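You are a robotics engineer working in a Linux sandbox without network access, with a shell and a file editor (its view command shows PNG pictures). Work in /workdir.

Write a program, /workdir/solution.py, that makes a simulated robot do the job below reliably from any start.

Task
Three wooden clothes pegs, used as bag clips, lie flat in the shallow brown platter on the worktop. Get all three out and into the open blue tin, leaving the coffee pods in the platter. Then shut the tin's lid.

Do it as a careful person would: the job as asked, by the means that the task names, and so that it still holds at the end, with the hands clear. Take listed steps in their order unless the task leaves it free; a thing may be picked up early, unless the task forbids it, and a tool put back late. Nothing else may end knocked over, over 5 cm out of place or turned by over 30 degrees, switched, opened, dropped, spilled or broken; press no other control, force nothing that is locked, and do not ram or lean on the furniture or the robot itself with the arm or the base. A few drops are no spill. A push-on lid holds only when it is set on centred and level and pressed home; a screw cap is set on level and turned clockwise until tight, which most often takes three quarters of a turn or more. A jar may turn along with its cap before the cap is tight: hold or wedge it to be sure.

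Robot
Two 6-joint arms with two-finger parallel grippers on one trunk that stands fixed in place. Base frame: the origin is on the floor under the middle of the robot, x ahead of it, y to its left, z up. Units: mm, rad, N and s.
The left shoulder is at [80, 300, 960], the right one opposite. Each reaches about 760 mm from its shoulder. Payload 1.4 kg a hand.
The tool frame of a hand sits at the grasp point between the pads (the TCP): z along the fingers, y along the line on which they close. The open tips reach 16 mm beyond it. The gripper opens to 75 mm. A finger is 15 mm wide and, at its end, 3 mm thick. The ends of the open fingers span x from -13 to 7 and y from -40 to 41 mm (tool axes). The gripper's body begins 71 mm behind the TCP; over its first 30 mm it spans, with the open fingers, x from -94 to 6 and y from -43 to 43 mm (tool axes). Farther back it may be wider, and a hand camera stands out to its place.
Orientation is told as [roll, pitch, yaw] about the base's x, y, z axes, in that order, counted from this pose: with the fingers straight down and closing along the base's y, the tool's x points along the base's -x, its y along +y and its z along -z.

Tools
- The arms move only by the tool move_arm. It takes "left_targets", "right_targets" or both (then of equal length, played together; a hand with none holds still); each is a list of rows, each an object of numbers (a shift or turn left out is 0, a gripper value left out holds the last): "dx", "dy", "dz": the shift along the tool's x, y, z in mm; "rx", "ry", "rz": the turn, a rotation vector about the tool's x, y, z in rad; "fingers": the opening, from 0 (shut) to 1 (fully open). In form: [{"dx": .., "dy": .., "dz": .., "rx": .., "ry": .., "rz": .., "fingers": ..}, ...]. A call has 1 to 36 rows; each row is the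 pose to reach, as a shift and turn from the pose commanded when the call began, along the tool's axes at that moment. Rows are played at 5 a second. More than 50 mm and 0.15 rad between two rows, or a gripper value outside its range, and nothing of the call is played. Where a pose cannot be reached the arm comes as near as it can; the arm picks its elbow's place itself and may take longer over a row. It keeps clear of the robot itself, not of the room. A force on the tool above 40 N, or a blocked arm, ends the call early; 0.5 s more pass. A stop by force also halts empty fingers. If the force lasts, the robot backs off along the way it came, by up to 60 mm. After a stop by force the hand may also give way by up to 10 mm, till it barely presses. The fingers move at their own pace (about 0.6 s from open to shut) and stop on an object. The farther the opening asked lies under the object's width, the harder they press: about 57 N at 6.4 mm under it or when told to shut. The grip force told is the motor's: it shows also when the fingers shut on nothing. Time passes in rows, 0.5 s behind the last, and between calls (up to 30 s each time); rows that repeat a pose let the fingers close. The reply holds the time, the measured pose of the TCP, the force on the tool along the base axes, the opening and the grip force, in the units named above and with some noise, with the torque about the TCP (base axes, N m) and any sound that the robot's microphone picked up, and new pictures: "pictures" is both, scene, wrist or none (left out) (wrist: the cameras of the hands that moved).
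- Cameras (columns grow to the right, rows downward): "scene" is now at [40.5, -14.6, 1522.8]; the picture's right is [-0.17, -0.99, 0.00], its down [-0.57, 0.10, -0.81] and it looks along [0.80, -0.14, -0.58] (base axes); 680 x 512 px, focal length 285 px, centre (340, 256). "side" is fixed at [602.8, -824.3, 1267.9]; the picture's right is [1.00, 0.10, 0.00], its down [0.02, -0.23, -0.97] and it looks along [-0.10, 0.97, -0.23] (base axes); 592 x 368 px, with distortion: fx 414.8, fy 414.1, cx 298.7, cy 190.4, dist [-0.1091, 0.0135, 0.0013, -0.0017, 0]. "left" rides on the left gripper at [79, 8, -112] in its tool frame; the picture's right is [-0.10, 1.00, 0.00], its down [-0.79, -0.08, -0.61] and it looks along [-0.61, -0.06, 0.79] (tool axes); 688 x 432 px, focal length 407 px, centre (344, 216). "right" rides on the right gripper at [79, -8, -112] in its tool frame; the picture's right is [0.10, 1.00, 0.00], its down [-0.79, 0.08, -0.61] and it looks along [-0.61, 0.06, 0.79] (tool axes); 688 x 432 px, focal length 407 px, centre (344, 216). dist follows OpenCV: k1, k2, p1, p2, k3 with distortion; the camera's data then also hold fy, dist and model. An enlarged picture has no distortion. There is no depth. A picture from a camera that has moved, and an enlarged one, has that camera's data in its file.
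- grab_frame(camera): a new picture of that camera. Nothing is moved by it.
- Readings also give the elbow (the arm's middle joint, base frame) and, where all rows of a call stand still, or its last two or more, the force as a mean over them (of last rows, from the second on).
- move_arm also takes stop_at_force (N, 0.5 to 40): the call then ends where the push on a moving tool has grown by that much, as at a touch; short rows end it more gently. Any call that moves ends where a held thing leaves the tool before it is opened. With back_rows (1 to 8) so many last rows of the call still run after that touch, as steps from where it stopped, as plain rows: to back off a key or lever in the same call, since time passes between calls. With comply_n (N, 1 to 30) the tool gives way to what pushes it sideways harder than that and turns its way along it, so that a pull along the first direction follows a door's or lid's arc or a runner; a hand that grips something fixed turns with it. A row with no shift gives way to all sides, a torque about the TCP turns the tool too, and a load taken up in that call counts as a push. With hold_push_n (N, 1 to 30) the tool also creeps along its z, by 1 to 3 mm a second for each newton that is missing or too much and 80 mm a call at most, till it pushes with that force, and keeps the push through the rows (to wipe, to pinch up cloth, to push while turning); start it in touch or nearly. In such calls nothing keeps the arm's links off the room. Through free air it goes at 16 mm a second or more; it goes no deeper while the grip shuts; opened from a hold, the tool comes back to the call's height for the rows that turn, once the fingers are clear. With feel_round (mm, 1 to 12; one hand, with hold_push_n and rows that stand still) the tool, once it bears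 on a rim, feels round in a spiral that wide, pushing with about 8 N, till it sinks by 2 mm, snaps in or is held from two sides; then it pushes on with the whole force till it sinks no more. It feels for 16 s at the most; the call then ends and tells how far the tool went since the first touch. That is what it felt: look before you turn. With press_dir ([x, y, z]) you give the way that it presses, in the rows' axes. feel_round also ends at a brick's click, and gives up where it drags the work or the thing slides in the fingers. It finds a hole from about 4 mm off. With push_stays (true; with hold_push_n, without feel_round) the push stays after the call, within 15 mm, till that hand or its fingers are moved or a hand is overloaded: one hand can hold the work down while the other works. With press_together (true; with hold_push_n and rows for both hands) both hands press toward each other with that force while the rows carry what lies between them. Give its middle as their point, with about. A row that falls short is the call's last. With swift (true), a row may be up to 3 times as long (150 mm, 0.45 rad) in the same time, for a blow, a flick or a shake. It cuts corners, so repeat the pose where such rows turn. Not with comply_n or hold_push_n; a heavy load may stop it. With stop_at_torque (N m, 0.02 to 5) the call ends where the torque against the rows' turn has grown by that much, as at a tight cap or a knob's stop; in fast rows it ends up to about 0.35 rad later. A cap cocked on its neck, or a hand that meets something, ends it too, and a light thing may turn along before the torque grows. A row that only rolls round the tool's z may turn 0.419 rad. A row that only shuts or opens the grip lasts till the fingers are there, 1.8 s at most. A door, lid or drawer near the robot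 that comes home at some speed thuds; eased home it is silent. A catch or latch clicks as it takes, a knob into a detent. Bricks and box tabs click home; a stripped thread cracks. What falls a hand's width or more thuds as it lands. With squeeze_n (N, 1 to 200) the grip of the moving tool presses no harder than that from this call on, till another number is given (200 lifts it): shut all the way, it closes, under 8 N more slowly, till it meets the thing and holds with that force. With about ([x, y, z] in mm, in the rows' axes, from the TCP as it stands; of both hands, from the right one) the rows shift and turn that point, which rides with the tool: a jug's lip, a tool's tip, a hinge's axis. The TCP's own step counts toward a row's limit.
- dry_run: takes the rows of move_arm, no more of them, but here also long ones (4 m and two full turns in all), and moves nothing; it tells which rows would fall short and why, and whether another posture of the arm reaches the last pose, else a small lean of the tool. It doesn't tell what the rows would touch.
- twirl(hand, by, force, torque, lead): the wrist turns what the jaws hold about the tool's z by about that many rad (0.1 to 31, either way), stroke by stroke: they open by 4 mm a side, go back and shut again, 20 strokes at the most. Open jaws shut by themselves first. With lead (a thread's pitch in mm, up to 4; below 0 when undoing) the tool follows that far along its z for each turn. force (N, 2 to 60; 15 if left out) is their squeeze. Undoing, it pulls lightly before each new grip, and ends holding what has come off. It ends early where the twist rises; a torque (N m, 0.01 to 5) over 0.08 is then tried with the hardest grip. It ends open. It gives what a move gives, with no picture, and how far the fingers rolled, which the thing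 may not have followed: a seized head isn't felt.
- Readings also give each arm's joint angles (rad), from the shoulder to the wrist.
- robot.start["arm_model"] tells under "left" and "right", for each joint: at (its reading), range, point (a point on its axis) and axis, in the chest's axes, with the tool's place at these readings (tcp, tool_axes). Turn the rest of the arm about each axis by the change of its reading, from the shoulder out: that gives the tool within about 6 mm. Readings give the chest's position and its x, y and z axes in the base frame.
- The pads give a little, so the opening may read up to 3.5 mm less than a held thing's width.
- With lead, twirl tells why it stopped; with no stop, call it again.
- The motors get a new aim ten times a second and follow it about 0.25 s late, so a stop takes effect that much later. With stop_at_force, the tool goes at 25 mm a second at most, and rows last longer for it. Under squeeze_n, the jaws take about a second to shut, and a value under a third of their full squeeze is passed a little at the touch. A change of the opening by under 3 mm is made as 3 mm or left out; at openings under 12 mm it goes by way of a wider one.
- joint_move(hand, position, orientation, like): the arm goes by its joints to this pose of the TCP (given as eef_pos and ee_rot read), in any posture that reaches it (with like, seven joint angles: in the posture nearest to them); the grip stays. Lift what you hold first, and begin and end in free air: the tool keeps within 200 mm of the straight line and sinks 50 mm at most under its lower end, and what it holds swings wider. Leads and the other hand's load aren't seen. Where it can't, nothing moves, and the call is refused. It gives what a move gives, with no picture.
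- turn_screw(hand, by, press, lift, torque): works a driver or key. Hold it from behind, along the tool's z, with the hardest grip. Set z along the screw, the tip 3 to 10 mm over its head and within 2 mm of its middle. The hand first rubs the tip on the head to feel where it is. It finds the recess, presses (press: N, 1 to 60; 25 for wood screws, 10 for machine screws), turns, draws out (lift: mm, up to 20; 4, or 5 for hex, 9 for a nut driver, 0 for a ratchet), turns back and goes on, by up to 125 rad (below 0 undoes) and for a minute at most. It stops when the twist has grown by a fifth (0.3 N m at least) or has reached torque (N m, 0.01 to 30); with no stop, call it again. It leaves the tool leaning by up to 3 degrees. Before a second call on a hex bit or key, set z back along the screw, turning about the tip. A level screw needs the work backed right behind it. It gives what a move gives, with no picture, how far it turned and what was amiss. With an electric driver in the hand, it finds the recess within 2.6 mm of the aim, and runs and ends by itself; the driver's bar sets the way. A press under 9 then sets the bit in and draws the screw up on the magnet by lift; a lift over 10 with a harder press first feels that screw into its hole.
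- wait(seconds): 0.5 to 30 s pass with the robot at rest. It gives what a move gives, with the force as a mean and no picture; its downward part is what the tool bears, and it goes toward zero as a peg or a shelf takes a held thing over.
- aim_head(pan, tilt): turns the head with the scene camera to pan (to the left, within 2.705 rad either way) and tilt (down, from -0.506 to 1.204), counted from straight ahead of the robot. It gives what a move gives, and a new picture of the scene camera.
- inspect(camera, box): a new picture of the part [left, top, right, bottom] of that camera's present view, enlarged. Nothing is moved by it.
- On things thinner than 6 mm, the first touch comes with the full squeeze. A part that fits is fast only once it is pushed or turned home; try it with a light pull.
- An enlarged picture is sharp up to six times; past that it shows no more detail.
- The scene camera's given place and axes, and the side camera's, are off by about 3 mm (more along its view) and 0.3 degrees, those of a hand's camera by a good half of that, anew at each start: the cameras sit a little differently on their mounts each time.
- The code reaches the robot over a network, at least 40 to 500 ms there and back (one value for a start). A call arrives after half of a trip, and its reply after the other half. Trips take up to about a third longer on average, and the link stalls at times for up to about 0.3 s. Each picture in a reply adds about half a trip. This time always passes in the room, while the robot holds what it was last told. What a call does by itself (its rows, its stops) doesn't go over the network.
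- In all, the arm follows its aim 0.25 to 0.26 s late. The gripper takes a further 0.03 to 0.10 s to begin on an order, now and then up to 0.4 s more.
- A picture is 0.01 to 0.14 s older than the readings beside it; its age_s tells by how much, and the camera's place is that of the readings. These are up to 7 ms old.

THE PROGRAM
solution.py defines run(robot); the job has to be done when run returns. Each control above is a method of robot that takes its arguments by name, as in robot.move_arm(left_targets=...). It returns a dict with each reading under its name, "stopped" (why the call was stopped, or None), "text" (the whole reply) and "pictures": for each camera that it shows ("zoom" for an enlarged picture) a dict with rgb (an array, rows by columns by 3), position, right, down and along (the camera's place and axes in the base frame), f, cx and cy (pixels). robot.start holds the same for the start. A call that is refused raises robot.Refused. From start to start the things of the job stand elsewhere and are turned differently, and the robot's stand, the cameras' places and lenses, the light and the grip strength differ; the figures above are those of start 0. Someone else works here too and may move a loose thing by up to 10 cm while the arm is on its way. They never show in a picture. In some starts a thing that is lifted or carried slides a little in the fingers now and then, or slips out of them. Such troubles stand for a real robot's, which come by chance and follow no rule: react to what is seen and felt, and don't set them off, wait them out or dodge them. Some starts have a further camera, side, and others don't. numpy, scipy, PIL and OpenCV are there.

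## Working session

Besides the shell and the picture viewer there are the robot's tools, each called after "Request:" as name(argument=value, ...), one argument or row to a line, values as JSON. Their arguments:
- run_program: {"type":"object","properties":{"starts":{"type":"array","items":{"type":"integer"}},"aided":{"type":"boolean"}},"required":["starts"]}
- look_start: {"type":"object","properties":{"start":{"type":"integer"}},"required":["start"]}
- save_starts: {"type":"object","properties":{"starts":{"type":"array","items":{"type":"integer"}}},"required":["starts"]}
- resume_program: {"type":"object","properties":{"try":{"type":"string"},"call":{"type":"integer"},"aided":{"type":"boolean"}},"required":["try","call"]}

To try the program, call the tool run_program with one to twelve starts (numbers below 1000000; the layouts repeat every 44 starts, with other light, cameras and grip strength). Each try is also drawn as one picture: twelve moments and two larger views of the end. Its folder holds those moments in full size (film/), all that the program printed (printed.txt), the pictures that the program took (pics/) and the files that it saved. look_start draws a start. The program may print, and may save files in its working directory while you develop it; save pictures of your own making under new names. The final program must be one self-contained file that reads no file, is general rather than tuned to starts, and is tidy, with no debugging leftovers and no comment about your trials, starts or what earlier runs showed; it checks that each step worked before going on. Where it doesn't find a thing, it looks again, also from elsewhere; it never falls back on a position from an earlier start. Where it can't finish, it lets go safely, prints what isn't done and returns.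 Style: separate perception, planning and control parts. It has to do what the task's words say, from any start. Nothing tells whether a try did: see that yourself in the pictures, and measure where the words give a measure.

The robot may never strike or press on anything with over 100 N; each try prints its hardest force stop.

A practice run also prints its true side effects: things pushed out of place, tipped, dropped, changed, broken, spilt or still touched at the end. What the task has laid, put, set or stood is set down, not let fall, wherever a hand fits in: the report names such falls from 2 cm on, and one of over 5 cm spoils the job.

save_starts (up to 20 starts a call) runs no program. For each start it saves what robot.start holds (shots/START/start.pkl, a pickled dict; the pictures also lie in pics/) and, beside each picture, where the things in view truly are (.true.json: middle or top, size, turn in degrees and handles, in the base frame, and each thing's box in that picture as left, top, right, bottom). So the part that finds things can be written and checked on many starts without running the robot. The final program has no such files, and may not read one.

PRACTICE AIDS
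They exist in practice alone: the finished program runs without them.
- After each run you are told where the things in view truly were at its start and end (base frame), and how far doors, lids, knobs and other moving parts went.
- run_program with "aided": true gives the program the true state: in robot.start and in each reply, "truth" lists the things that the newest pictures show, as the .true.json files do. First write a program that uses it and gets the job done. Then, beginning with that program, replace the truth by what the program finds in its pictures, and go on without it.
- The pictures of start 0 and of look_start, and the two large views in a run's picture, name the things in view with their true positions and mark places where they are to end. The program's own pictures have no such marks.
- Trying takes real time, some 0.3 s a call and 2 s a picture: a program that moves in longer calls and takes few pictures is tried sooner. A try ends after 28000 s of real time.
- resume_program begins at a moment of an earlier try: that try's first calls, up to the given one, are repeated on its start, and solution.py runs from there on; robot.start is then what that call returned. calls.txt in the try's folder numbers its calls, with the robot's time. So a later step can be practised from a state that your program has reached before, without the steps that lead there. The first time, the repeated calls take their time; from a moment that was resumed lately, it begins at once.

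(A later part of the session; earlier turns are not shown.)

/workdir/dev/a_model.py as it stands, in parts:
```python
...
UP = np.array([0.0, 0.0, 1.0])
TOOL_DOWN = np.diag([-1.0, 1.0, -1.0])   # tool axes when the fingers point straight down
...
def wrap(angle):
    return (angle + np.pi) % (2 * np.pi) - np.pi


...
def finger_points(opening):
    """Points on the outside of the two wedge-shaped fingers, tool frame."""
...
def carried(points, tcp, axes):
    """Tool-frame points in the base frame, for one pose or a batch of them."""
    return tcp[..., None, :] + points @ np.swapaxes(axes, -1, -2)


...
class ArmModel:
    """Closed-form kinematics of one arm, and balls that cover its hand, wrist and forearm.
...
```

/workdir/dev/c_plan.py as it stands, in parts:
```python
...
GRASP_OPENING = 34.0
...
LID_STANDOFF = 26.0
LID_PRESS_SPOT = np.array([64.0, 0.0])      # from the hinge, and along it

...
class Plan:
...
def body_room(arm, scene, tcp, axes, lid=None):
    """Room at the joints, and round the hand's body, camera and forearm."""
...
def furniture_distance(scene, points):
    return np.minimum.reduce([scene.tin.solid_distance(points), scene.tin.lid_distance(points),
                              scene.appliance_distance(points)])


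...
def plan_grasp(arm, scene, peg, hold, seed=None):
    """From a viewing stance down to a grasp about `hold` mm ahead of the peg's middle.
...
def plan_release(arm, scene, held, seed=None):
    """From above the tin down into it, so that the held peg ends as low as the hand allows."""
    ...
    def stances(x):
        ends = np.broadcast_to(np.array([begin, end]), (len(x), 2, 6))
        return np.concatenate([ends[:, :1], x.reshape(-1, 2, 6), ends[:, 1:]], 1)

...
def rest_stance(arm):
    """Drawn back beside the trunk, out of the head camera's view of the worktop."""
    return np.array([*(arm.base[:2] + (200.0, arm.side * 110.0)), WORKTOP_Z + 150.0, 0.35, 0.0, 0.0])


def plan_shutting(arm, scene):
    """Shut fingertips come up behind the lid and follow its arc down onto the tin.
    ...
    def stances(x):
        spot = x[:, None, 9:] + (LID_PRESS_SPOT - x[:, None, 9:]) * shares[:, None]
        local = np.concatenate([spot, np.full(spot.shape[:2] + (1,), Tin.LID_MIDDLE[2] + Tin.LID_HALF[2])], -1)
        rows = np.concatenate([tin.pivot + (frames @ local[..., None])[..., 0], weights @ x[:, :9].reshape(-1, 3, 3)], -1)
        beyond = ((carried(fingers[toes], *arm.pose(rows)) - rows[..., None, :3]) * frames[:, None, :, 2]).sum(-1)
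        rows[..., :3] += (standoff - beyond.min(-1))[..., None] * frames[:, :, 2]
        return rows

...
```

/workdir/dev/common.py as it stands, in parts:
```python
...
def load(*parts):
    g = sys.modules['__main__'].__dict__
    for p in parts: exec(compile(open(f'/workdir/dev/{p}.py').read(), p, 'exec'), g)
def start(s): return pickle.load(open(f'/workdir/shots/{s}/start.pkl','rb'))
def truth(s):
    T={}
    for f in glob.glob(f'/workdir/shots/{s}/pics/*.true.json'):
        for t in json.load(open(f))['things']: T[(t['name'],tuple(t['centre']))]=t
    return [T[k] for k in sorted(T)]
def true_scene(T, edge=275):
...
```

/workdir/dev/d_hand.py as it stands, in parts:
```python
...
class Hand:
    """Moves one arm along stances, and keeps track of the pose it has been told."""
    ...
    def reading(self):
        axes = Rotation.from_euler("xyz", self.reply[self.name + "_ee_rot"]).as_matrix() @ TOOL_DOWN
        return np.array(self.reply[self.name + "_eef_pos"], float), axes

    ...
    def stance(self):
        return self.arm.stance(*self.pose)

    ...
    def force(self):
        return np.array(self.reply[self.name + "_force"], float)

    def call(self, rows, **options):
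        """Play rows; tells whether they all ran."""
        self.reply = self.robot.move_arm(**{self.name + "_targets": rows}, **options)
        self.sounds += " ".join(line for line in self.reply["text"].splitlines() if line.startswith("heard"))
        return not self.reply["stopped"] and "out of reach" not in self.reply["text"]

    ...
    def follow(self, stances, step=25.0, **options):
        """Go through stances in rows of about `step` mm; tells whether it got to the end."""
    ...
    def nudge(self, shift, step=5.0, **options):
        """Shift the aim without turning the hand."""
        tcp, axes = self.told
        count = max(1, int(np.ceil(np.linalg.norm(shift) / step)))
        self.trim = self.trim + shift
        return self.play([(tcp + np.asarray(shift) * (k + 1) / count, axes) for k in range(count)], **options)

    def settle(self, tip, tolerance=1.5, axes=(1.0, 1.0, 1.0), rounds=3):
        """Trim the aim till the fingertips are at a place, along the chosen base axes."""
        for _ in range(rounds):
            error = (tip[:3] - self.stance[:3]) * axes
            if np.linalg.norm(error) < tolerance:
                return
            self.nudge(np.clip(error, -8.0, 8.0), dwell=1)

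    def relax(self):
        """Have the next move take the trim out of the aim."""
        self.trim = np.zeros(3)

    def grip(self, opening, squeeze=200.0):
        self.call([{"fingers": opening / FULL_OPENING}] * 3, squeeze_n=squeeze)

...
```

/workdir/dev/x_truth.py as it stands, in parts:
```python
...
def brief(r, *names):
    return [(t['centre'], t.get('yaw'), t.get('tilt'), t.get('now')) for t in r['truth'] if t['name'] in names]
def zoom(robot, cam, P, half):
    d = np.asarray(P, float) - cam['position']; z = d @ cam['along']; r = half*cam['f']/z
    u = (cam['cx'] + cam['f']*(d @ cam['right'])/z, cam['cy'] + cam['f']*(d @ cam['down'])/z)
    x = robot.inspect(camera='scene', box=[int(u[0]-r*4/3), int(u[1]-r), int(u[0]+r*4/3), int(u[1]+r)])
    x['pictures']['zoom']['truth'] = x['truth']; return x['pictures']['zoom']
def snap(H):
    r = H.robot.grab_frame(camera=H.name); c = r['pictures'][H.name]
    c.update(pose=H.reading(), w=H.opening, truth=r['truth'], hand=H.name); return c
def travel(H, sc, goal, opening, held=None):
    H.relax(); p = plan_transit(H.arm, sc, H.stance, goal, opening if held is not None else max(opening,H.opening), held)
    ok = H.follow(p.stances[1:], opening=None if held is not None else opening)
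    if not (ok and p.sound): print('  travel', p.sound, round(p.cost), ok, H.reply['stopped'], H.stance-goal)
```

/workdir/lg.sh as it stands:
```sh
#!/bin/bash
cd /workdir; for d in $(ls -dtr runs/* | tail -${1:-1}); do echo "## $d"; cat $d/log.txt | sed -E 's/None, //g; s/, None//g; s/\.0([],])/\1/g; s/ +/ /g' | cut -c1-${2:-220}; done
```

```bash
cd /workdir && cat dev/d_hand.py dev/x_truth.py dev/x_main.py dev/common.py dev/lg.sh
```

```text
# =============================================================================
# Control
# =============================================================================

class Setback(Exception):
    """A step did not work out; the job looks again and tries anew."""


class Hand:
    """Moves one arm along stances, and keeps track of the pose it has been told."""

    ROW_KEYS = ("dx", "dy", "dz", "rx", "ry", "rz")

    def __init__(self, robot, name):
        self.robot, self.name = robot, name
        self.arm = ArmModel(robot.start, name)
        self.reply = robot.start
        self.told = self.reading()
        self.trim = np.zeros(3)     # added to the aim against the soft joints' lag
        self.sounds = ""

    def reading(self):
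        axes = Rotation.from_euler("xyz", self.reply[self.name + "_ee_rot"]).as_matrix() @ TOOL_DOWN
        return np.array(self.reply[self.name + "_eef_pos"], float), axes

    @property
    def pose(self):
        return self.arm.as_true(*self.reading())

    @property
    def stance(self):
        return self.arm.stance(*self.pose)

    @property
    def opening(self):
        return self.reply[self.name + "_grip_width"]

    @property
    def force(self):
        return np.array(self.reply[self.name + "_force"], float)

    def call(self, rows, **options):
        """Play rows; tells whether they all ran."""
        self.reply = self.robot.move_arm(**{self.name + "_targets": rows}, **options)
        self.sounds += " ".join(line for line in self.reply["text"].splitlines() if line.startswith("heard"))
        return not self.reply["stopped"] and "out of reach" not in self.reply["text"]

    def play(self, poses, dwell=0, opening=None, **options):
        """Go through poses as the motors read them, one a row; tells whether it got to the end."""
        poses = poses + poses[-1:] * dwell
        for first in range(0, len(poses), 36):
            chunk, (tcp, axes) = poses[first:first + 36], self.told
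            rows = [dict(zip(self.ROW_KEYS, map(float, (*((p - tcp) @ axes), *Rotation.from_matrix(axes.T @ a).as_rotvec()))))
                    for p, a in chunk]
            if opening is not None:
                for row in rows:
                    row["fingers"] = opening / FULL_OPENING
            if not self.call(rows, **options):
                self.told, self.trim = self.reading(), np.zeros(3)
                return False
            self.told = chunk[-1]
        return True

    def follow(self, stances, step=25.0, **options):
        """Go through stances in rows of about `step` mm; tells whether it got to the end."""
        tcp, axes = self.told
        keys = np.vstack([self.arm.stance(*self.arm.as_true(tcp - self.trim, axes)), stances])
        fine = blend(keys, 40)
        tcps, frames = self.arm.as_read(*self.arm.pose(fine))
        turns = Rotation.from_matrix(frames[1:] @ np.swapaxes(frames[:-1], 1, 2)).magnitude()
        lengths = np.maximum(np.linalg.norm(np.diff(tcps, axis=0), axis=1) / step, turns / min(0.12, step / 180.0))
        along = np.append(0.0, np.cumsum(lengths + 1e-9))
        marks = np.linspace(0.0, along[-1], int(np.ceil(along[-1])) + 1)[1:]
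        rows = np.column_stack([np.interp(marks, along, column) for column in fine.T])
        tcps, frames = self.arm.as_read(*self.arm.pose(rows))
        return self.play(list(zip(tcps + self.trim, frames)), **options)

    def nudge(self, shift, step=5.0, **options):
        """Shift the aim without turning the hand."""
        tcp, axes = self.told
        count = max(1, int(np.ceil(np.linalg.norm(shift) / step)))
        self.trim = self.trim + shift
        return self.play([(tcp + np.asarray(shift) * (k + 1) / count, axes) for k in range(count)], **options)

    def settle(self, tip, tolerance=1.5, axes=(1.0, 1.0, 1.0), rounds=3):
        """Trim the aim till the fingertips are at a place, along the chosen base axes."""
        for _ in range(rounds):
            error = (tip[:3] - self.stance[:3]) * axes
            if np.linalg.norm(error) < tolerance:
                return
            self.nudge(np.clip(error, -8.0, 8.0), dwell=1)

    def relax(self):
        """Have the next move take the trim out of the aim."""
        self.trim = np.zeros(3)

    def grip(self, opening, squeeze=200.0):
        self.call([{"fingers": opening / FULL_OPENING}] * 3, squeeze_n=squeeze)

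    def touch_down(self, height, doubt=12.0):
        """Sink till the fingertips stop following, about at a height; tells whether they met something."""
        stalled = 0
        for _ in range(16):
            before = self.stance[2]
            stride = float(np.clip(before - height - 4.0, 4.0, 12.0))
            if before < height - doubt or not self.nudge(-stride * UP, step=4.0, dwell=1):
                return False
            stalled = stalled + 1 if before - self.stance[2] < 1.0 else 0
            if stalled >= (1 if self.stance[2] < height + 5.0 else 2) and self.stance[2] < height + doubt or stalled > 4:
                return self.stance[2] < height + doubt
        return False


import pickle, io, contextlib
np.set_printoptions(precision=1, suppress=True, linewidth=170)
def true_scene(T, edge=275):
    pegs=[t for t in T if t['name']=='clothes peg']
    y0=min(t['yaw'] for t in pegs); R=turn(2,np.radians(y0))[:2,:2]
    third=max(pegs,key=lambda t:t['yaw']); P=np.array(third['centre'][:2])+R@[26,68]
    tin=[t for t in T if t['name']=='soda tin'][0]
    return Scene(Worktop(R[:,0],P@R[:,0]-edge), Platter(P), Tin(np.array(tin['centre'][:2]),np.radians(tin['yaw']+90),np.radians(105)),
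       [Peg(np.array(t['centre']),turn(2,np.radians(t['yaw']))) for t in pegs],[Pod(P+R@d) for d in ([11,30],[40,-20],[57,30])])
def run(robot):
    buf = io.StringIO(); S = {}
    try:
        with contextlib.redirect_stdout(buf): main(robot, S)
    finally:
        open('log.txt','w').write(buf.getvalue()); pickle.dump(S, open('ex.pkl','wb'))
def brief(r, *names):
    return [(t['centre'], t.get('yaw'), t.get('tilt'), t.get('now')) for t in r['truth'] if t['name'] in names]
def zoom(robot, cam, P, half):
    d = np.asarray(P, float) - cam['position']; z = d @ cam['along']; r = half*cam['f']/z
    u = (cam['cx'] + cam['f']*(d @ cam['right'])/z, cam['cy'] + cam['f']*(d @ cam['down'])/z)
    x = robot.inspect(camera='scene', box=[int(u[0]-r*4/3), int(u[1]-r), int(u[0]+r*4/3), int(u[1]+r)])
    x['pictures']['zoom']['truth'] = x['truth']; return x['pictures']['zoom']
def snap(H):
    r = H.robot.grab_frame(camera=H.name); c = r['pictures'][H.name]
    c.update(pose=H.reading(), w=H.opening, truth=r['truth'], hand=H.name); return c
def travel(H, sc, goal, opening, held=None):
    H.relax(); p = plan_transit(H.arm, sc, H.stance, goal, opening if held is not None else max(opening,H.opening), held)
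    ok = H.follow(p.stances[1:], opening=None if held is not None else opening)
    if not (ok and p.sound): print('  travel', p.sound, round(p.cost), ok, H.reply['stopped'], H.stance-goal)
def main(robot, S):
    sc = true_scene(robot.start['truth'])
    hands = [Hand(robot, n) for n in ('left','right')]
    for H in hands: travel(H, sc, rest_stance(H.arm), 34.0)
    cam = S['scene'] = robot.aim_head(pan=float(np.arctan2(sc.platter.xy[1]+60, sc.platter.xy[0])), tilt=0.85)['pictures']['scene']
    def state(*n): 
        z = S[f'z{len(S)}'] = zoom(robot, cam, [*(sc.tin.xy+sc.platter.xy)/2, 930], 260); print('   ', brief(z, *n))
    H = hands[1]
    for name, shift in ([('platter',(-130,0))] if sc.platter.xy[0] > 800 else [('tin',(0,-100)),('tin',(0,100)),('tin',(0,-100))]):
        shift = np.array(shift,float); p = plan_slide(H.arm, sc, name, shift); s = p.stances; n = 'platter' if name=='platter' else 'soda tin'
        travel(H, sc, s[0], WALL_OPENING); H.settle(s[0]); S[f'h{len(S)}'] = snap(H)
        H.follow(s[1:2], step=6); H.settle(s[1]); print('at', H.stance-s[1], H.force); S[f'h{len(S)}'] = snap(H); state(n)
        H.grip(0, 30); print('grip', H.opening, H.stance-s[1], H.force); state(n)
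        H.follow(s[2:3], step=6); print('mid', H.opening, H.stance-s[2], H.force); state(n)
        H.follow(s[3:4], step=6); print('end', H.opening, H.stance-s[3], H.force); state(n)
        H.grip(WALL_OPENING); H.follow(s[4:], step=6); sc = shifted(sc, name, shift); state(n, 'clothes peg')
        travel(H, sc, rest_stance(H.arm), 34.0)
    p, H = min(((plan_shutting(H.arm, sc), H) for H in hands), key=lambda o:o[0].cost); s = p.stances
    print(H.name, p.cost, p.sound, s[0])
    H.grip(0, 15); travel(H, sc, s[0], 0.0); H.settle(s[0]); S[f'h{len(S)}'] = snap(H)
    for k in (1,3,5,7,9):
        H.follow(s[max(k-1,1):k+1], step=5); print(k, H.stance[:3]-s[k][:3], H.force, H.sounds); state('soda tin','soda tin lid')
    xy = H.stance[:3].copy()
    for k in range(8):
        H.nudge(np.clip((xy-H.stance[:3])*[1,1,0],-4,4)-[0,0,7], dwell=1); print('press', H.stance[:3]-s[9][:3], H.trim, H.force, H.sounds)
        if 'click' in H.sounds: break
    state('soda tin','soda tin lid')
    H.relax(); H.follow([s[9]+[0,0,30,0,0,0]], step=8); travel(H, sc, rest_stance(H.arm), 0.0); state('soda tin','soda tin lid')
import pickle, json, glob, os, time, sys
import numpy as np
np.set_printoptions(precision=2, suppress=True, linewidth=170)
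def load(*parts):
    g = sys.modules['__main__'].__dict__
    for p in parts: exec(compile(open(f'/workdir/dev/{p}.py').read(), p, 'exec'), g)
def start(s): return pickle.load(open(f'/workdir/shots/{s}/start.pkl','rb'))
def truth(s):
    T={}
    for f in glob.glob(f'/workdir/shots/{s}/pics/*.true.json'):
        for t in json.load(open(f))['things']: T[(t['name'],tuple(t['centre']))]=t
    return [T[k] for k in sorted(T)]
def true_scene(T, edge=275):
    M = sys.modules['__main__']
    pegs=[t for t in T if t['name']=='clothes peg']
    y0=min(t['yaw'] for t in pegs); R=M.turn(2,np.radians(y0))[:2,:2]
    third=max(pegs,key=lambda t:t['yaw']); P=np.array(third['centre'][:2])+R@[26,68]
    tin=[t for t in T if t['name']=='soda tin'][0]
    return M.Scene(M.Worktop(R[:,0],P@R[:,0]-edge), M.Platter(P), M.Tin(np.array(tin['centre'][:2]),np.radians(tin['yaw']+90),np.radians(105)),
       [M.Peg(np.array(t['centre']),M.turn(2,np.radians(t['yaw']))) for t in pegs],[M.Pod(P+R@d) for d in ([11,30],[40,-20],[57,30])])cat: dev/lg.sh: No such file or directory
```

```bash
cd /workdir && cat lg.sh t_plan.py; ls runs/007_start30 runs/008_start13 shots/0 shots/0/pics pics | head -80; cat shots/0/pics/*scene*.true.json | head -80
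```

```text
#!/bin/bash
cd /workdir; for d in $(ls -dtr runs/* | tail -${1:-1}); do echo "## $d"; cat $d/log.txt | sed -E 's/None, //g; s/, None//g; s/\.0([],])/\1/g; s/ +/ /g' | cut -c1-${2:-220}; done
import os; os.environ['OMP_NUM_THREADS']='1'; os.environ['OPENBLAS_NUM_THREADS']='1'
import sys; sys.path.insert(0,'dev')
from common import *
load('a_model','c_plan')
V=len(sys.argv)>1
for s in (map(int,sys.argv[1:]) if V else range(44)):
    st=start(s); sc=true_scene(truth(s)); t0=time.time(); out=[]
    for peg in sorted(sc.pegs,key=lambda p:-p.centre[1]):
        o=''
        for h in ('left','right'):
            A=ArmModel(st,h); best=None; anyg=False
            for hold in (-19,0,19):
                g=plan_grasp(A,sc,peg,hold)
                if V: print(s,h,hold,'G',g.sound,round(g.cost),g.dbg[0],round(g.dbg[1]),np.array(g.dbg[2]))
                if not g.sound: continue
                anyg=True
                r=plan_release(A,sc,g.held)
                if V: print('      R',r.sound,round(r.cost),'drop',round(r.drop),round(r.dbg[0]),np.array(r.dbg[1]),r.stances[[0,2]].ravel())
                if best is None or (not r.sound,g.cost+r.cost)<best[0]: best=((not r.sound,g.cost+r.cost),g,r,hold)
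            o+=f' {h[0]}:'+('    ----     ' if best is None else f'{"ok" if best[2].sound else "NO"} {best[1].cost:3.0f}/{best[2].drop:2.0f}/{best[3]:+3d}')
        out.append(o)
    print(f'{s:2d}','|'.join(out),f'{time.time()-t0:.0f}s',flush=True)
pics:

runs/007_start30:
calls.txt
ex.pkl
film
film.png
log.txt
pics
printed.txt
solution.py

runs/008_start13:
calls.txt
ex.pkl
film
film.png
log.txt
pics
printed.txt
solution.py

shots/0:
pics
start.pkl

shots/0/pics:
000_left.json
000_left.png
000_left.true.json
000_right.json
000_right.png
000_right.true.json
000_scene.json
000_scene.png
000_scene.true.json
000_side.json
000_side.png
000_side.true.json
{"time_s": 0.0, "things": [{"name": "clothes peg", "centre": [705.0, -105.0, 891.0], "size": [72.0, 12.0, 10.0], "yaw": 0.0, "tilt": 0, "foot_top_z": [886.0, 896.0]}, {"name": "soda tin", "centre": [545.0, -63.0, 937.0], "size": [95.0, 85.0, 115.0], "yaw": -90.0, "tilt": 0, "foot_top_z": [880.0, 995.0], "box": [306, 296, 347, 353]}, {"name": "clothes peg", "centre": [702.0, -145.0, 891.0], "size": [72.0, 12.0, 10.0], "yaw": 0.0, "tilt": 0, "foot_top_z": [886.0, 896.0], "box": [342, 285, 350, 302]}, {"name": "clothes peg", "centre": [734.0, -198.0, 891.0], "size": [72.0, 12.0, 10.0], "yaw": 8.0, "tilt": 0, "foot_top_z": [886.0, 896.0], "box": [354, 277, 365, 293]}, {"name": "soda tin lid", "centre": [606.0, -63.0, 1040.0], "handles": [[619.0, -64.0, 1089.0]], "moves": "turns", "axis": [0.01, 1.0, 0.0], "pivot": [590.0, -63.0, 996.0], "now": 105.0, "shut_open": [0.0, 105.0], "box": [302, 259, 342, 298]}, {"name": "coffee maker switch", "centre": [746.0, 260.0, 898.0], "handles": [[743.0, 260.0, 897.0]], "moves": "turns", "axis": [0.0, 1.0, 0.0], "pivot": [747.0, 260.0, 898.0], "now": -10.0, "shut_open": [-10.0, 10.0], "box":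 [212, 294, 220, 300]}, {"name": "cutlery drawer", "centre": [700.0, -138.0, 728.0], "handles": [[488.0, -138.0, 760.0]], "moves": "slides", "axis": [-1.0, 0.0, 0.0], "now": 0.0, "shut_open": [0.0, 368.0], "box": [293, 353, 410, 395]}, {"name": "platter", "centre": [760.0, -130.0, 899.0], "size": [290.0, 290.0, 38.0], "yaw": 0.0, "tilt": 0, "foot_top_z": [880.0, 918.0], "box": [294, 252, 382, 308]}, {"name": "baking cupboard door", "centre": [525.0, 212.0, 494.0], "handles": [[488.0, 212.0, 780.0]], "moves": "turns", "axis": [0.0, 0.0, 1.0], "pivot": [517.0, 43.0, 150.0], "now": 0.0, "shut_open": [0.0, 105.0], "box": [166, 371, 307, 478]}, {"name": "coffee pod", "centre": [771.0, -100.0, 897.0], "size": [40.0, 40.0, 23.0], "yaw": 0.0, "tilt": 0, "foot_top_z": [886.0, 909.0]}, {"name": "coffee pod", "centre": [800.0, -150.0, 897.0], "size": [40.0, 40.0, 23.0], "yaw": 0.0, "tilt": 0, "foot_top_z": [886.0, 909.0], "box": [341, 267, 348, 278]}, {"name": "coffee pad", "centre": [800.0, 450.0, 899.0], "size": [62.0, 62.0, 18.0], "yaw": 0.0, "tilt": 0, "foot_top_z": [890.0, 908.0], "box": [145, 285, 168, 299]}, {"name": "coffee jug", "centre": [801.0, 312.0, 1010.0], "size": [149.0, 95.0, 190.0], "yaw": 150.0, "tilt": 0, "foot_top_z": [915.0, 1105.0], "box": [166, 221, 221, 288]}, {"name": "sink left door", "centre": [525.0, -478.0, 494.0], "handles": [[488.0, -478.0, 780.0]], "moves": "turns", "axis": [0.0, 0.0, -1.0], "pivot": [517.0, -318.0, 150.0], "now": 0.0, "shut_open": [0.0, 105.0], "box": [391, 341, 494, 445]}]}
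```

View /workdir/start0/pics/000_scene.png

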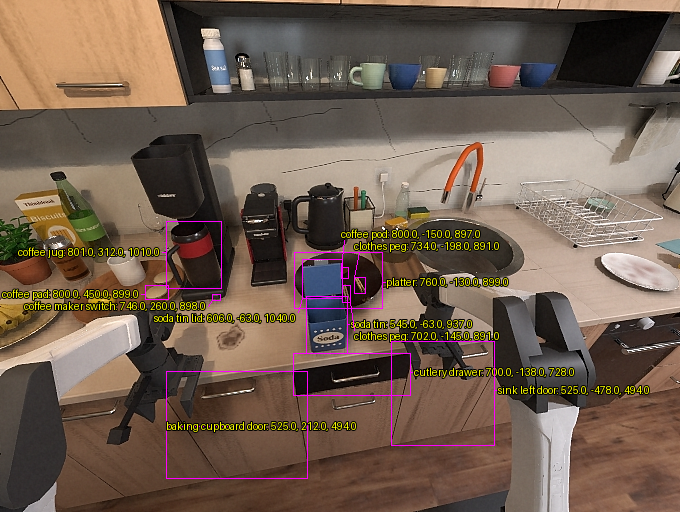

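```bash
cd /workdir && cat > t_startpos.py <<'E'
import sys; sys.path.insert(0,'dev')
from common import *
load('a_model','c_plan')
for s in range(44):
    st=start(s); sc=true_scene(truth(s)); o=''
    for h in ('left','right'):
        A=ArmModel(st,h); tcp=np.array(st[h+'_eef_pos']); ax=Rotation.from_euler('xyz',st[h+'_ee_rot']).as_matrix()@TOOL_DOWN
        j,b=body_room(A,sc,tcp,ax); f=furniture_distance(sc,carried(finger_points(75),tcp,ax))
        o+=f' {h[0]} {np.round(tcp)} {np.round(st[h+"_ee_rot"],1)} room {min(b.min(),f.min()):4.0f}'
    print(s,o,'tin',sc.tin.xy,round(np.degrees(wrap(sc.tin.yaw))),'pl',np.round(sc.platter.xy),st['head pan, tilt'], np.round(st['pictures']['scene']['position']), round(st['pictures']['scene']['f']))
E
python3 t_startpos.py | sed -E 's/ +/ /g; s/\. / /g; s/\.\]/]/g'
```

```text
0 l [397 297 886] [-0 -0 -0] room 54 r [ 398 -302 884] [ 0 -0 0] room 54 tin [545 -63] 0 pl [ 760 -130] [-0.168, 0.621] [ 40 -15 1523] 285
1 l [306 301 885] [ 0 -0 -0] room 54 r [ 303 -298 884] [0 0 0] room 54 tin [437 30] -52 pl [660 -30] [-0.239, 0.972] [ 23 -17 1495] 274
2 l [293 378 885] [ 0 -0 -0] room 20 r [ 305 -299 885] [0 0 0] room 54 tin [385 235] 127 pl [610 20] [0.211, 0.78] [ 34 17 1510] 311
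3 l [302 300 888] [ 0 0 -0] room 54 r [ 306 -300 885] [ 0 -0 -0] room 54 tin [467 142] 42 pl [660 -80] [0.166, 0.766] [ 35 14 1511] 338
4 l [303 300 891] [-0 0 -0] room 54 r [ 307 -300 884] [ 0 -0 0] room 54 tin [425 73] -43 pl [660 -30] [-0.105, 0.904] [ 29 -8 1500] 323
5 l [306 302 885] [ 0 -0 -0] room 54 r [ 303 -301 884] [-0 0 0] room 54 tin [ 429 -113] -130 pl [ 660 -130] [-0.246, 0.759] [ 34 -20 1511] 346
6 l [306 299 886] [ 0 -0 -0] room 54 r [ 308 -298 885] [ 0 -0 0] room 54 tin [422 102] -81 pl [660 -30] [0.353, 0.749] [ 32 29 1512] 260
7 l [306 300 885] [ 0 -0 -0] room 54 r [ 302 -300 884] [0 0 0] room 54 tin [427 126] -77 pl [660 -30] [0.101, 0.81] [ 34 8 1507] 316
8 l [397 302 885] [-0 0 0] room 54 r [ 397 -301 884] [0 0 0] room 54 tin [591 23] 161 pl [810 20] [-0.265, 0.66] [ 37 -23 1520] 280
9 l [307 301 884] [-0 -0 0] room 54 r [ 306 -298 884] [ 0 -0 0] room 54 tin [457 84] 90 pl [ 660 -130] [-0.084, 0.915] [ 28 -6 1499] 348
10 l [295 376 884] [-0 -0 -0] room 11 r [ 308 -302 884] [-0 -0 -0] room 54 tin [433 262] 93 pl [660 20] [0.276, 0.944] [ 24 20 1497] 336
11 l [293 378 886] [ 0 -0 -0] room 33 r [ 306 -299 885] [ 0 -0 0] room 54 tin [419 227] 165 pl [660 70] [0.354, 1.059] [ 16 23 1489] 262
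12 l [299 244 885] [-0 -0 0] room 7 r [ 307 -300 885] [ 0 -0 0] room 54 tin [459 224] 86 pl [660 -30] [0.312, 0.85] [ 28 24 1504] 303
13 l [399 299 885] [ 0 -0 -0] room 54 r [ 397 -303 884] [-0 0 0] room 54 tin [629 82] -43 pl [ 860 -130] [-0.005, 0.869] [ 31 -0 1502] 277
14 l [303 300 889] [-0 0 -0] room 53 r [ 303 -302 884] [-0 0 0] room 54 tin [499 178] 176 pl [660 -30] [0.103, 0.794] [ 34 8 1508] 291
15 l [307 300 885] [-0 -0 0] room 13 r [ 305 -300 884] [ 0 0 -0] room 54 tin [455 190] 99 pl [660 -30] [0.084, 0.768] [ 36 7 1510] 293
16 l [398 300 885] [ 0 -0 -0] room 54 r [ 394 -303 884] [-0 0 0] room 54 tin [532 -82] 99 pl [ 760 -130] [-0.401, 0.86] [ 26 -30 1503] 254
17 l [399 300 885] [ 0 -0 -0] room 54 r [ 397 -301 884] [0 0 0] room 54 tin [539 110] 122 pl [ 760 -130] [-0.058, 0.731] [ 38 -5 1514] 273
18 l [290 377 888] [ 0 0 -0] room 54 r [ 306 -300 885] [ 0 -0 0] room 54 tin [440 205] -163 pl [660 70] [0.136, 0.764] [ 36 11 1511] 325
19 l [307 301 886] [-0 -0 0] room 37 r [ 307 -300 884] [-0 -0 0] room 54 tin [436 158] -49 pl [660 -30] [-0.019, 0.923] [ 28 -1 1498] 306
20 l [307 300 885] [ 0 -0 -0] room 54 r [ 307 -300 884] [-0 -0 0] room 54 tin [426 102] -61 pl [660 -30] [0.164, 0.937] [ 26 12 1497] 307
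21 l [302 300 889] [-0 0 -0] room 30 r [ 305 -298 884] [0 0 0] room 54 tin [429 164] 129 pl [660 -80] [0.04, 0.843] [ 32 3 1504] 311
22 l [399 301 884] [-0 -0 0] room 54 r [ 397 -300 884] [-0 0 0] room 54 tin [575 40] -162 pl [810 20] [0.154, 0.923] [ 27 11 1498] 346
23 l [306 301 886] [-0 -0 0] room 25 r [ 307 -300 884] [ 0 -0 -0] room 54 tin [478 200] -146 pl [660 -30] [0.106, 0.761] [ 36 9 1511] 308
24 l [307 302 887] [ 0 -0 0] room 54 r [ 307 -300 884] [-0 -0 0] room 54 tin [422 72] 107 pl [660 70] [0.471, 0.792] [ 26 37 1508] 317
25 l [307 298 885] [-0 -0 -0] room 4 r [ 307 -300 885] [ 0 -0 0] room 54 tin [451 208] -7 pl [660 -30] [-0.016, 0.92] [ 28 -1 1498] 320
26 l [306 300 885] [-0 -0 0] room 17 r [ 307 -302 885] [-0 -0 0] room 54 tin [439 173] 150 pl [660 -30] [0.079, 1.021] [ 22 5 1491] 352
27 l [397 299 886] [-0 0 -0] room 54 r [ 307 -298 885] [ 0 -0 0] room 54 tin [ 587 -156] -36 pl [ 728 -346] [-0.326, 0.644] [ 36 -28 1521] 344
28 l [307 301 885] [ 0 -0 0] room 54 r [ 308 -300 885] [-0 -0 0] room 54 tin [458 -10] -125 pl [ 660 -230] [-0.035, 0.738] [ 37 -3 1513] 272
29 l [291 378 884] [ 0 0 -0] room 53 r [ 306 -300 884] [ 0 -0 0] room 54 tin [447 230] 104 pl [660 -30] [0.274, 0.965] [ 23 19 1495] 306
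30 l [306 301 886] [ 0 0 -0] room 54 r [ 306 -298 884] [ 0 -0 0] room 54 tin [424 36] 89 pl [660 -30] [0.11, 0.757] [ 36 9 1511] 324
31 l [308 300 885] [-0 -0 0] room 54 r [ 308 -300 885] [ 0 -0 0] room 54 tin [416 133] -3 pl [660 70] [0.024, 0.916] [ 29 2 1499] 336
32 l [306 300 885] [-0 -0 0] room 25 r [ 308 -300 885] [ 0 -0 0] room 54 tin [438 172] 15 pl [660 70] [0.443, 0.831] [ 26 34 1505] 289
33 l [306 301 884] [-0 -0 0] room 27 r [ 305 -302 884] [-0 0 0] room 54 tin [396 164] 97 pl [610 20] [0.175, 0.93] [ 27 13 1498] 265
34 l [307 300 884] [ 0 -0 -0] room 42 r [ 306 -298 884] [0 0 0] room 54 tin [393 146] -3 pl [610 -80] [0.045, 1.052] [ 20 3 1489] 255
35 l [305 299 885] [-0 0 -0] room 36 r [ 307 -300 885] [ 0 -0 0] room 54 tin [435 154] 0 pl [660 -30] [-0.035, 1.044] [ 21 -2 1490] 262
36 l [397 300 886] [ 0 -0 -0] room 54 r [ 307 -300 885] [ 0 -0 0] room 54 tin [ 598 -141] 124 pl [ 728 -346] [-0.091, 0.803] [ 34 -7 1508] 330
37 l [306 300 885] [-0 -0 0] room 21 r [ 305 -299 884] [0 0 0] room 54 tin [483 206] 24 pl [660 -30] [0.361, 0.84] [ 28 28 1505] 286
38 l [306 300 886] [ 0 -0 -0] room 54 r [ 306 -301 885] [-0 -0 0] room 54 tin [490 163] 39 pl [660 -80] [0.353, 0.834] [ 28 27 1505] 270
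39 l [397 299 884] [ 0 0 -0] room 29 r [ 397 -300 884] [0 0 0] room 54 tin [529 152] 156 pl [760 170] [0.501, 0.747] [ 27 40 1512] 339
40 l [291 378 884] [ 0 0 -0] room 54 r [ 305 -299 884] [0 0 0] room 54 tin [461 197] 162 pl [660 -30] [0.103, 0.981] [ 24 7 1494] 260
41 l [305 302 889] [ 0 0 -0] room 7 r [ 307 -300 885] [-0 -0 0] room 54 tin [439 181] -8 pl [660 70] [-0.023, 1.026] [ 22 -2 1491] 285
42 l [307 300 885] [-0 -0 0] room 19 r [ 307 -300 884] [-0 -0 0] room 54 tin [475 225] -89 pl [660 20] [0.077, 0.717] [ 38 6 1515] 296
43 l [292 376 884] [-0 -0 -0] room 20 r [ 304 -298 884] [0 0 0] room 54 tin [426 251] 46 pl [660 20] [0.29, 0.764] [ 33 24 1511] 338
```

```bash
cd /workdir && python3 - <<'E'
import pickle, numpy as np, cv2
A=pickle.load(open('runs/007_start30/ex.pkl','rb')); B=pickle.load(open('runs/007_start33/ex.pkl','rb'))
im=np.vstack([np.hstack([A['zplat0']['rgb'],A['ztin']['rgb']]),np.hstack([B['zplat0']['rgb'],B['ztin']['rgb']])])
cv2.imwrite('pics/m.png',im[...,::-1])
E
```

```text
(no output)
```

View /workdir/pics/m.png

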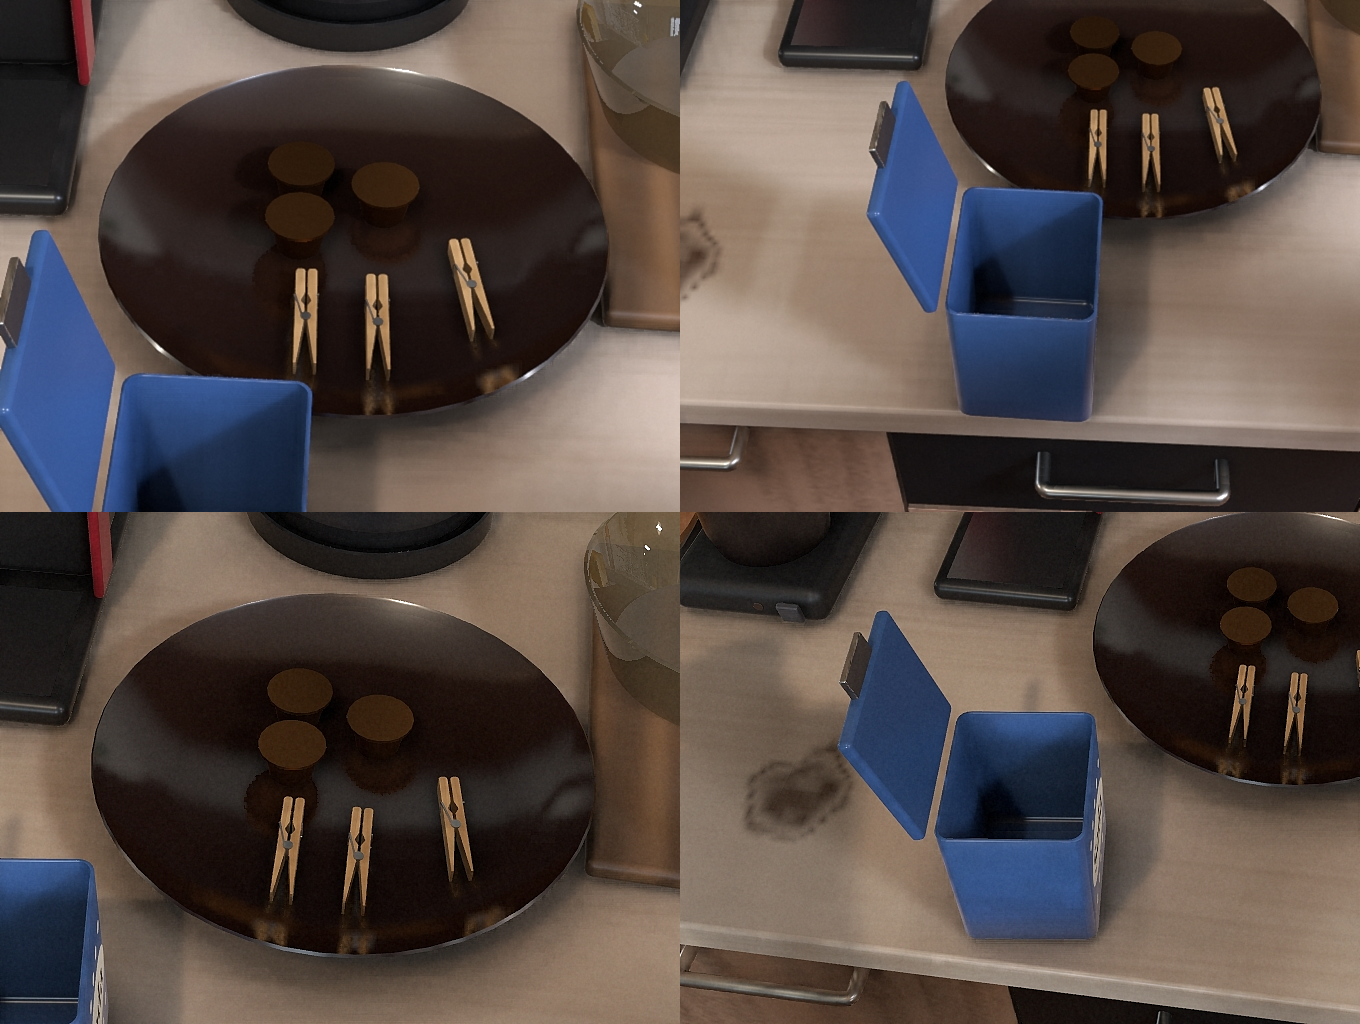

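```bash
cd /workdir && python3 - <<'E'
import pickle
ks=set()
for s in range(44):
    st=pickle.load(open(f'shots/{s}/start.pkl','rb'))
    for n,p in st['pictures'].items(): ks.add((n,tuple(sorted(p)),p['rgb'].shape))
for k in sorted(ks): print(k)
E
cat > dev/x_main.py <<'E'
def main(robot, S):
    sc = true_scene(robot.start['truth']); S['truth'] = robot.start['truth']
    hands = [Hand(robot, n) for n in ('left','right')]
    for H in hands: travel(H, sc, rest_stance(H.arm), 34.0)
    mid = (sc.platter.xy+sc.tin.xy)/2
    r = robot.aim_head(pan=float(np.arctan2(mid[1], mid[0])), tilt=0.85); cam = S['scene'] = r['pictures']['scene']; cam['truth'] = r['truth']
    S['rest'] = [H.reading() for H in hands]
    S['zplat'] = zoom(robot, cam, [*sc.platter.xy, 900], 150)
    S['ztin'] = zoom(robot, cam, [*sc.tin.xy, 980], 150)
    opts = [(plan_grasp(H.arm, sc, peg, 0.0), H, i) for H in hands for i, peg in enumerate(sc.pegs)]
    g, H, i = min(opts, key=lambda o: (not o[0].sound, o[0].cost))
    if g.sound:
        travel(H, sc, g.stances[0], GRASP_OPENING); H.settle(g.stances[0]); S['view'] = snap(H); S['view']['peg'] = i
        S['zview'] = zoom(robot, cam, [*mid, 930], 260)
        rel = plan_release(H.arm, sc, g.held)
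        if rel.sound:
            travel(H, sc, rel.stances[0], GRASP_OPENING); H.settle(rel.stances[0]); S['above'] = snap(H)
            S['zabove'] = zoom(robot, cam, [*mid, 930], 260)
        travel(H, sc, rest_stance(H.arm), 34.0)
    def state(k):
        z = S[k] = zoom(robot, cam, [*sc.tin.xy, 980], 150); print('   ', brief(z, 'soda tin', 'soda tin lid'))
    p, H = min(((plan_shutting(H.arm, sc), H) for H in hands), key=lambda o:o[0].cost); s = p.stances
    print(H.name, round(p.cost), p.sound, s[-1][:3], np.degrees(s[-1][3:]), 'tin', sc.tin.xy, round(np.degrees(sc.tin.yaw)))
    H.grip(0, 15); travel(H, sc, s[0], 0.0); H.settle(s[0]); S['behind'] = snap(H)
    H.follow(s[1:], step=6); print('arc', H.stance[:3]-s[9][:3], H.force, H.sounds); state('zarc')
    S['press'] = []
    def note(tag):
        S['press'].append((H.told, H.reading(), H.force, H.reply[H.name+'_joint angles'], H.name))
        print(tag, H.stance[:3]-s[9][:3], np.degrees(H.stance[3:]-s[9][3:]), H.trim, H.force, H.sounds)
    if int(sc.tin.xy[0]) % 2:
        for n in (10, 20, 30):
            H.call([{}]*12, hold_push_n=n, press_dir=list(map(float, -UP @ H.told[1]))); H.told = H.reading(); note(f'hold {n}')
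            print('     ', [l for l in H.reply['text'].splitlines() if not l.startswith(('left_', 'right_', 'chest', 'head', 'time', 'truth'))][:3])
            if 'click' in H.sounds: break
    else:
        for k in range(12):
            ok = H.nudge(-15*UP, dwell=1); note('push')
            if 'click' in H.sounds or not ok or H.force[2] > 30: break
    state('zpressed')
    H.relax(); H.follow([s[9]+[0,0,30,0,0,0]], step=8); travel(H, sc, rest_stance(H.arm), 0.0); state('zend')
E
sed -i 's/LID_PRESS_SPOT = np.array(\[64.0, 0.0\])/LID_PRESS_SPOT = np.array([72.0, 0.0])/' dev/c_plan.py
cat dev/a_model.py dev/c_plan.py dev/d_hand.py dev/x_truth.py dev/x_main.py > solution.py
```

```text
('left', ('age_s', 'along', 'cx', 'cy', 'down', 'f', 'position', 'rgb', 'right'), (432, 688, 3))
('right', ('age_s', 'along', 'cx', 'cy', 'down', 'f', 'position', 'rgb', 'right'), (432, 688, 3))
('scene', ('age_s', 'along', 'cx', 'cy', 'down', 'f', 'position', 'rgb', 'right'), (512, 680, 3))
('side', ('age_s', 'along', 'cx', 'cy', 'dist', 'down', 'f', 'fy', 'model', 'position', 'rgb', 'right'), (368, 592, 3))
```

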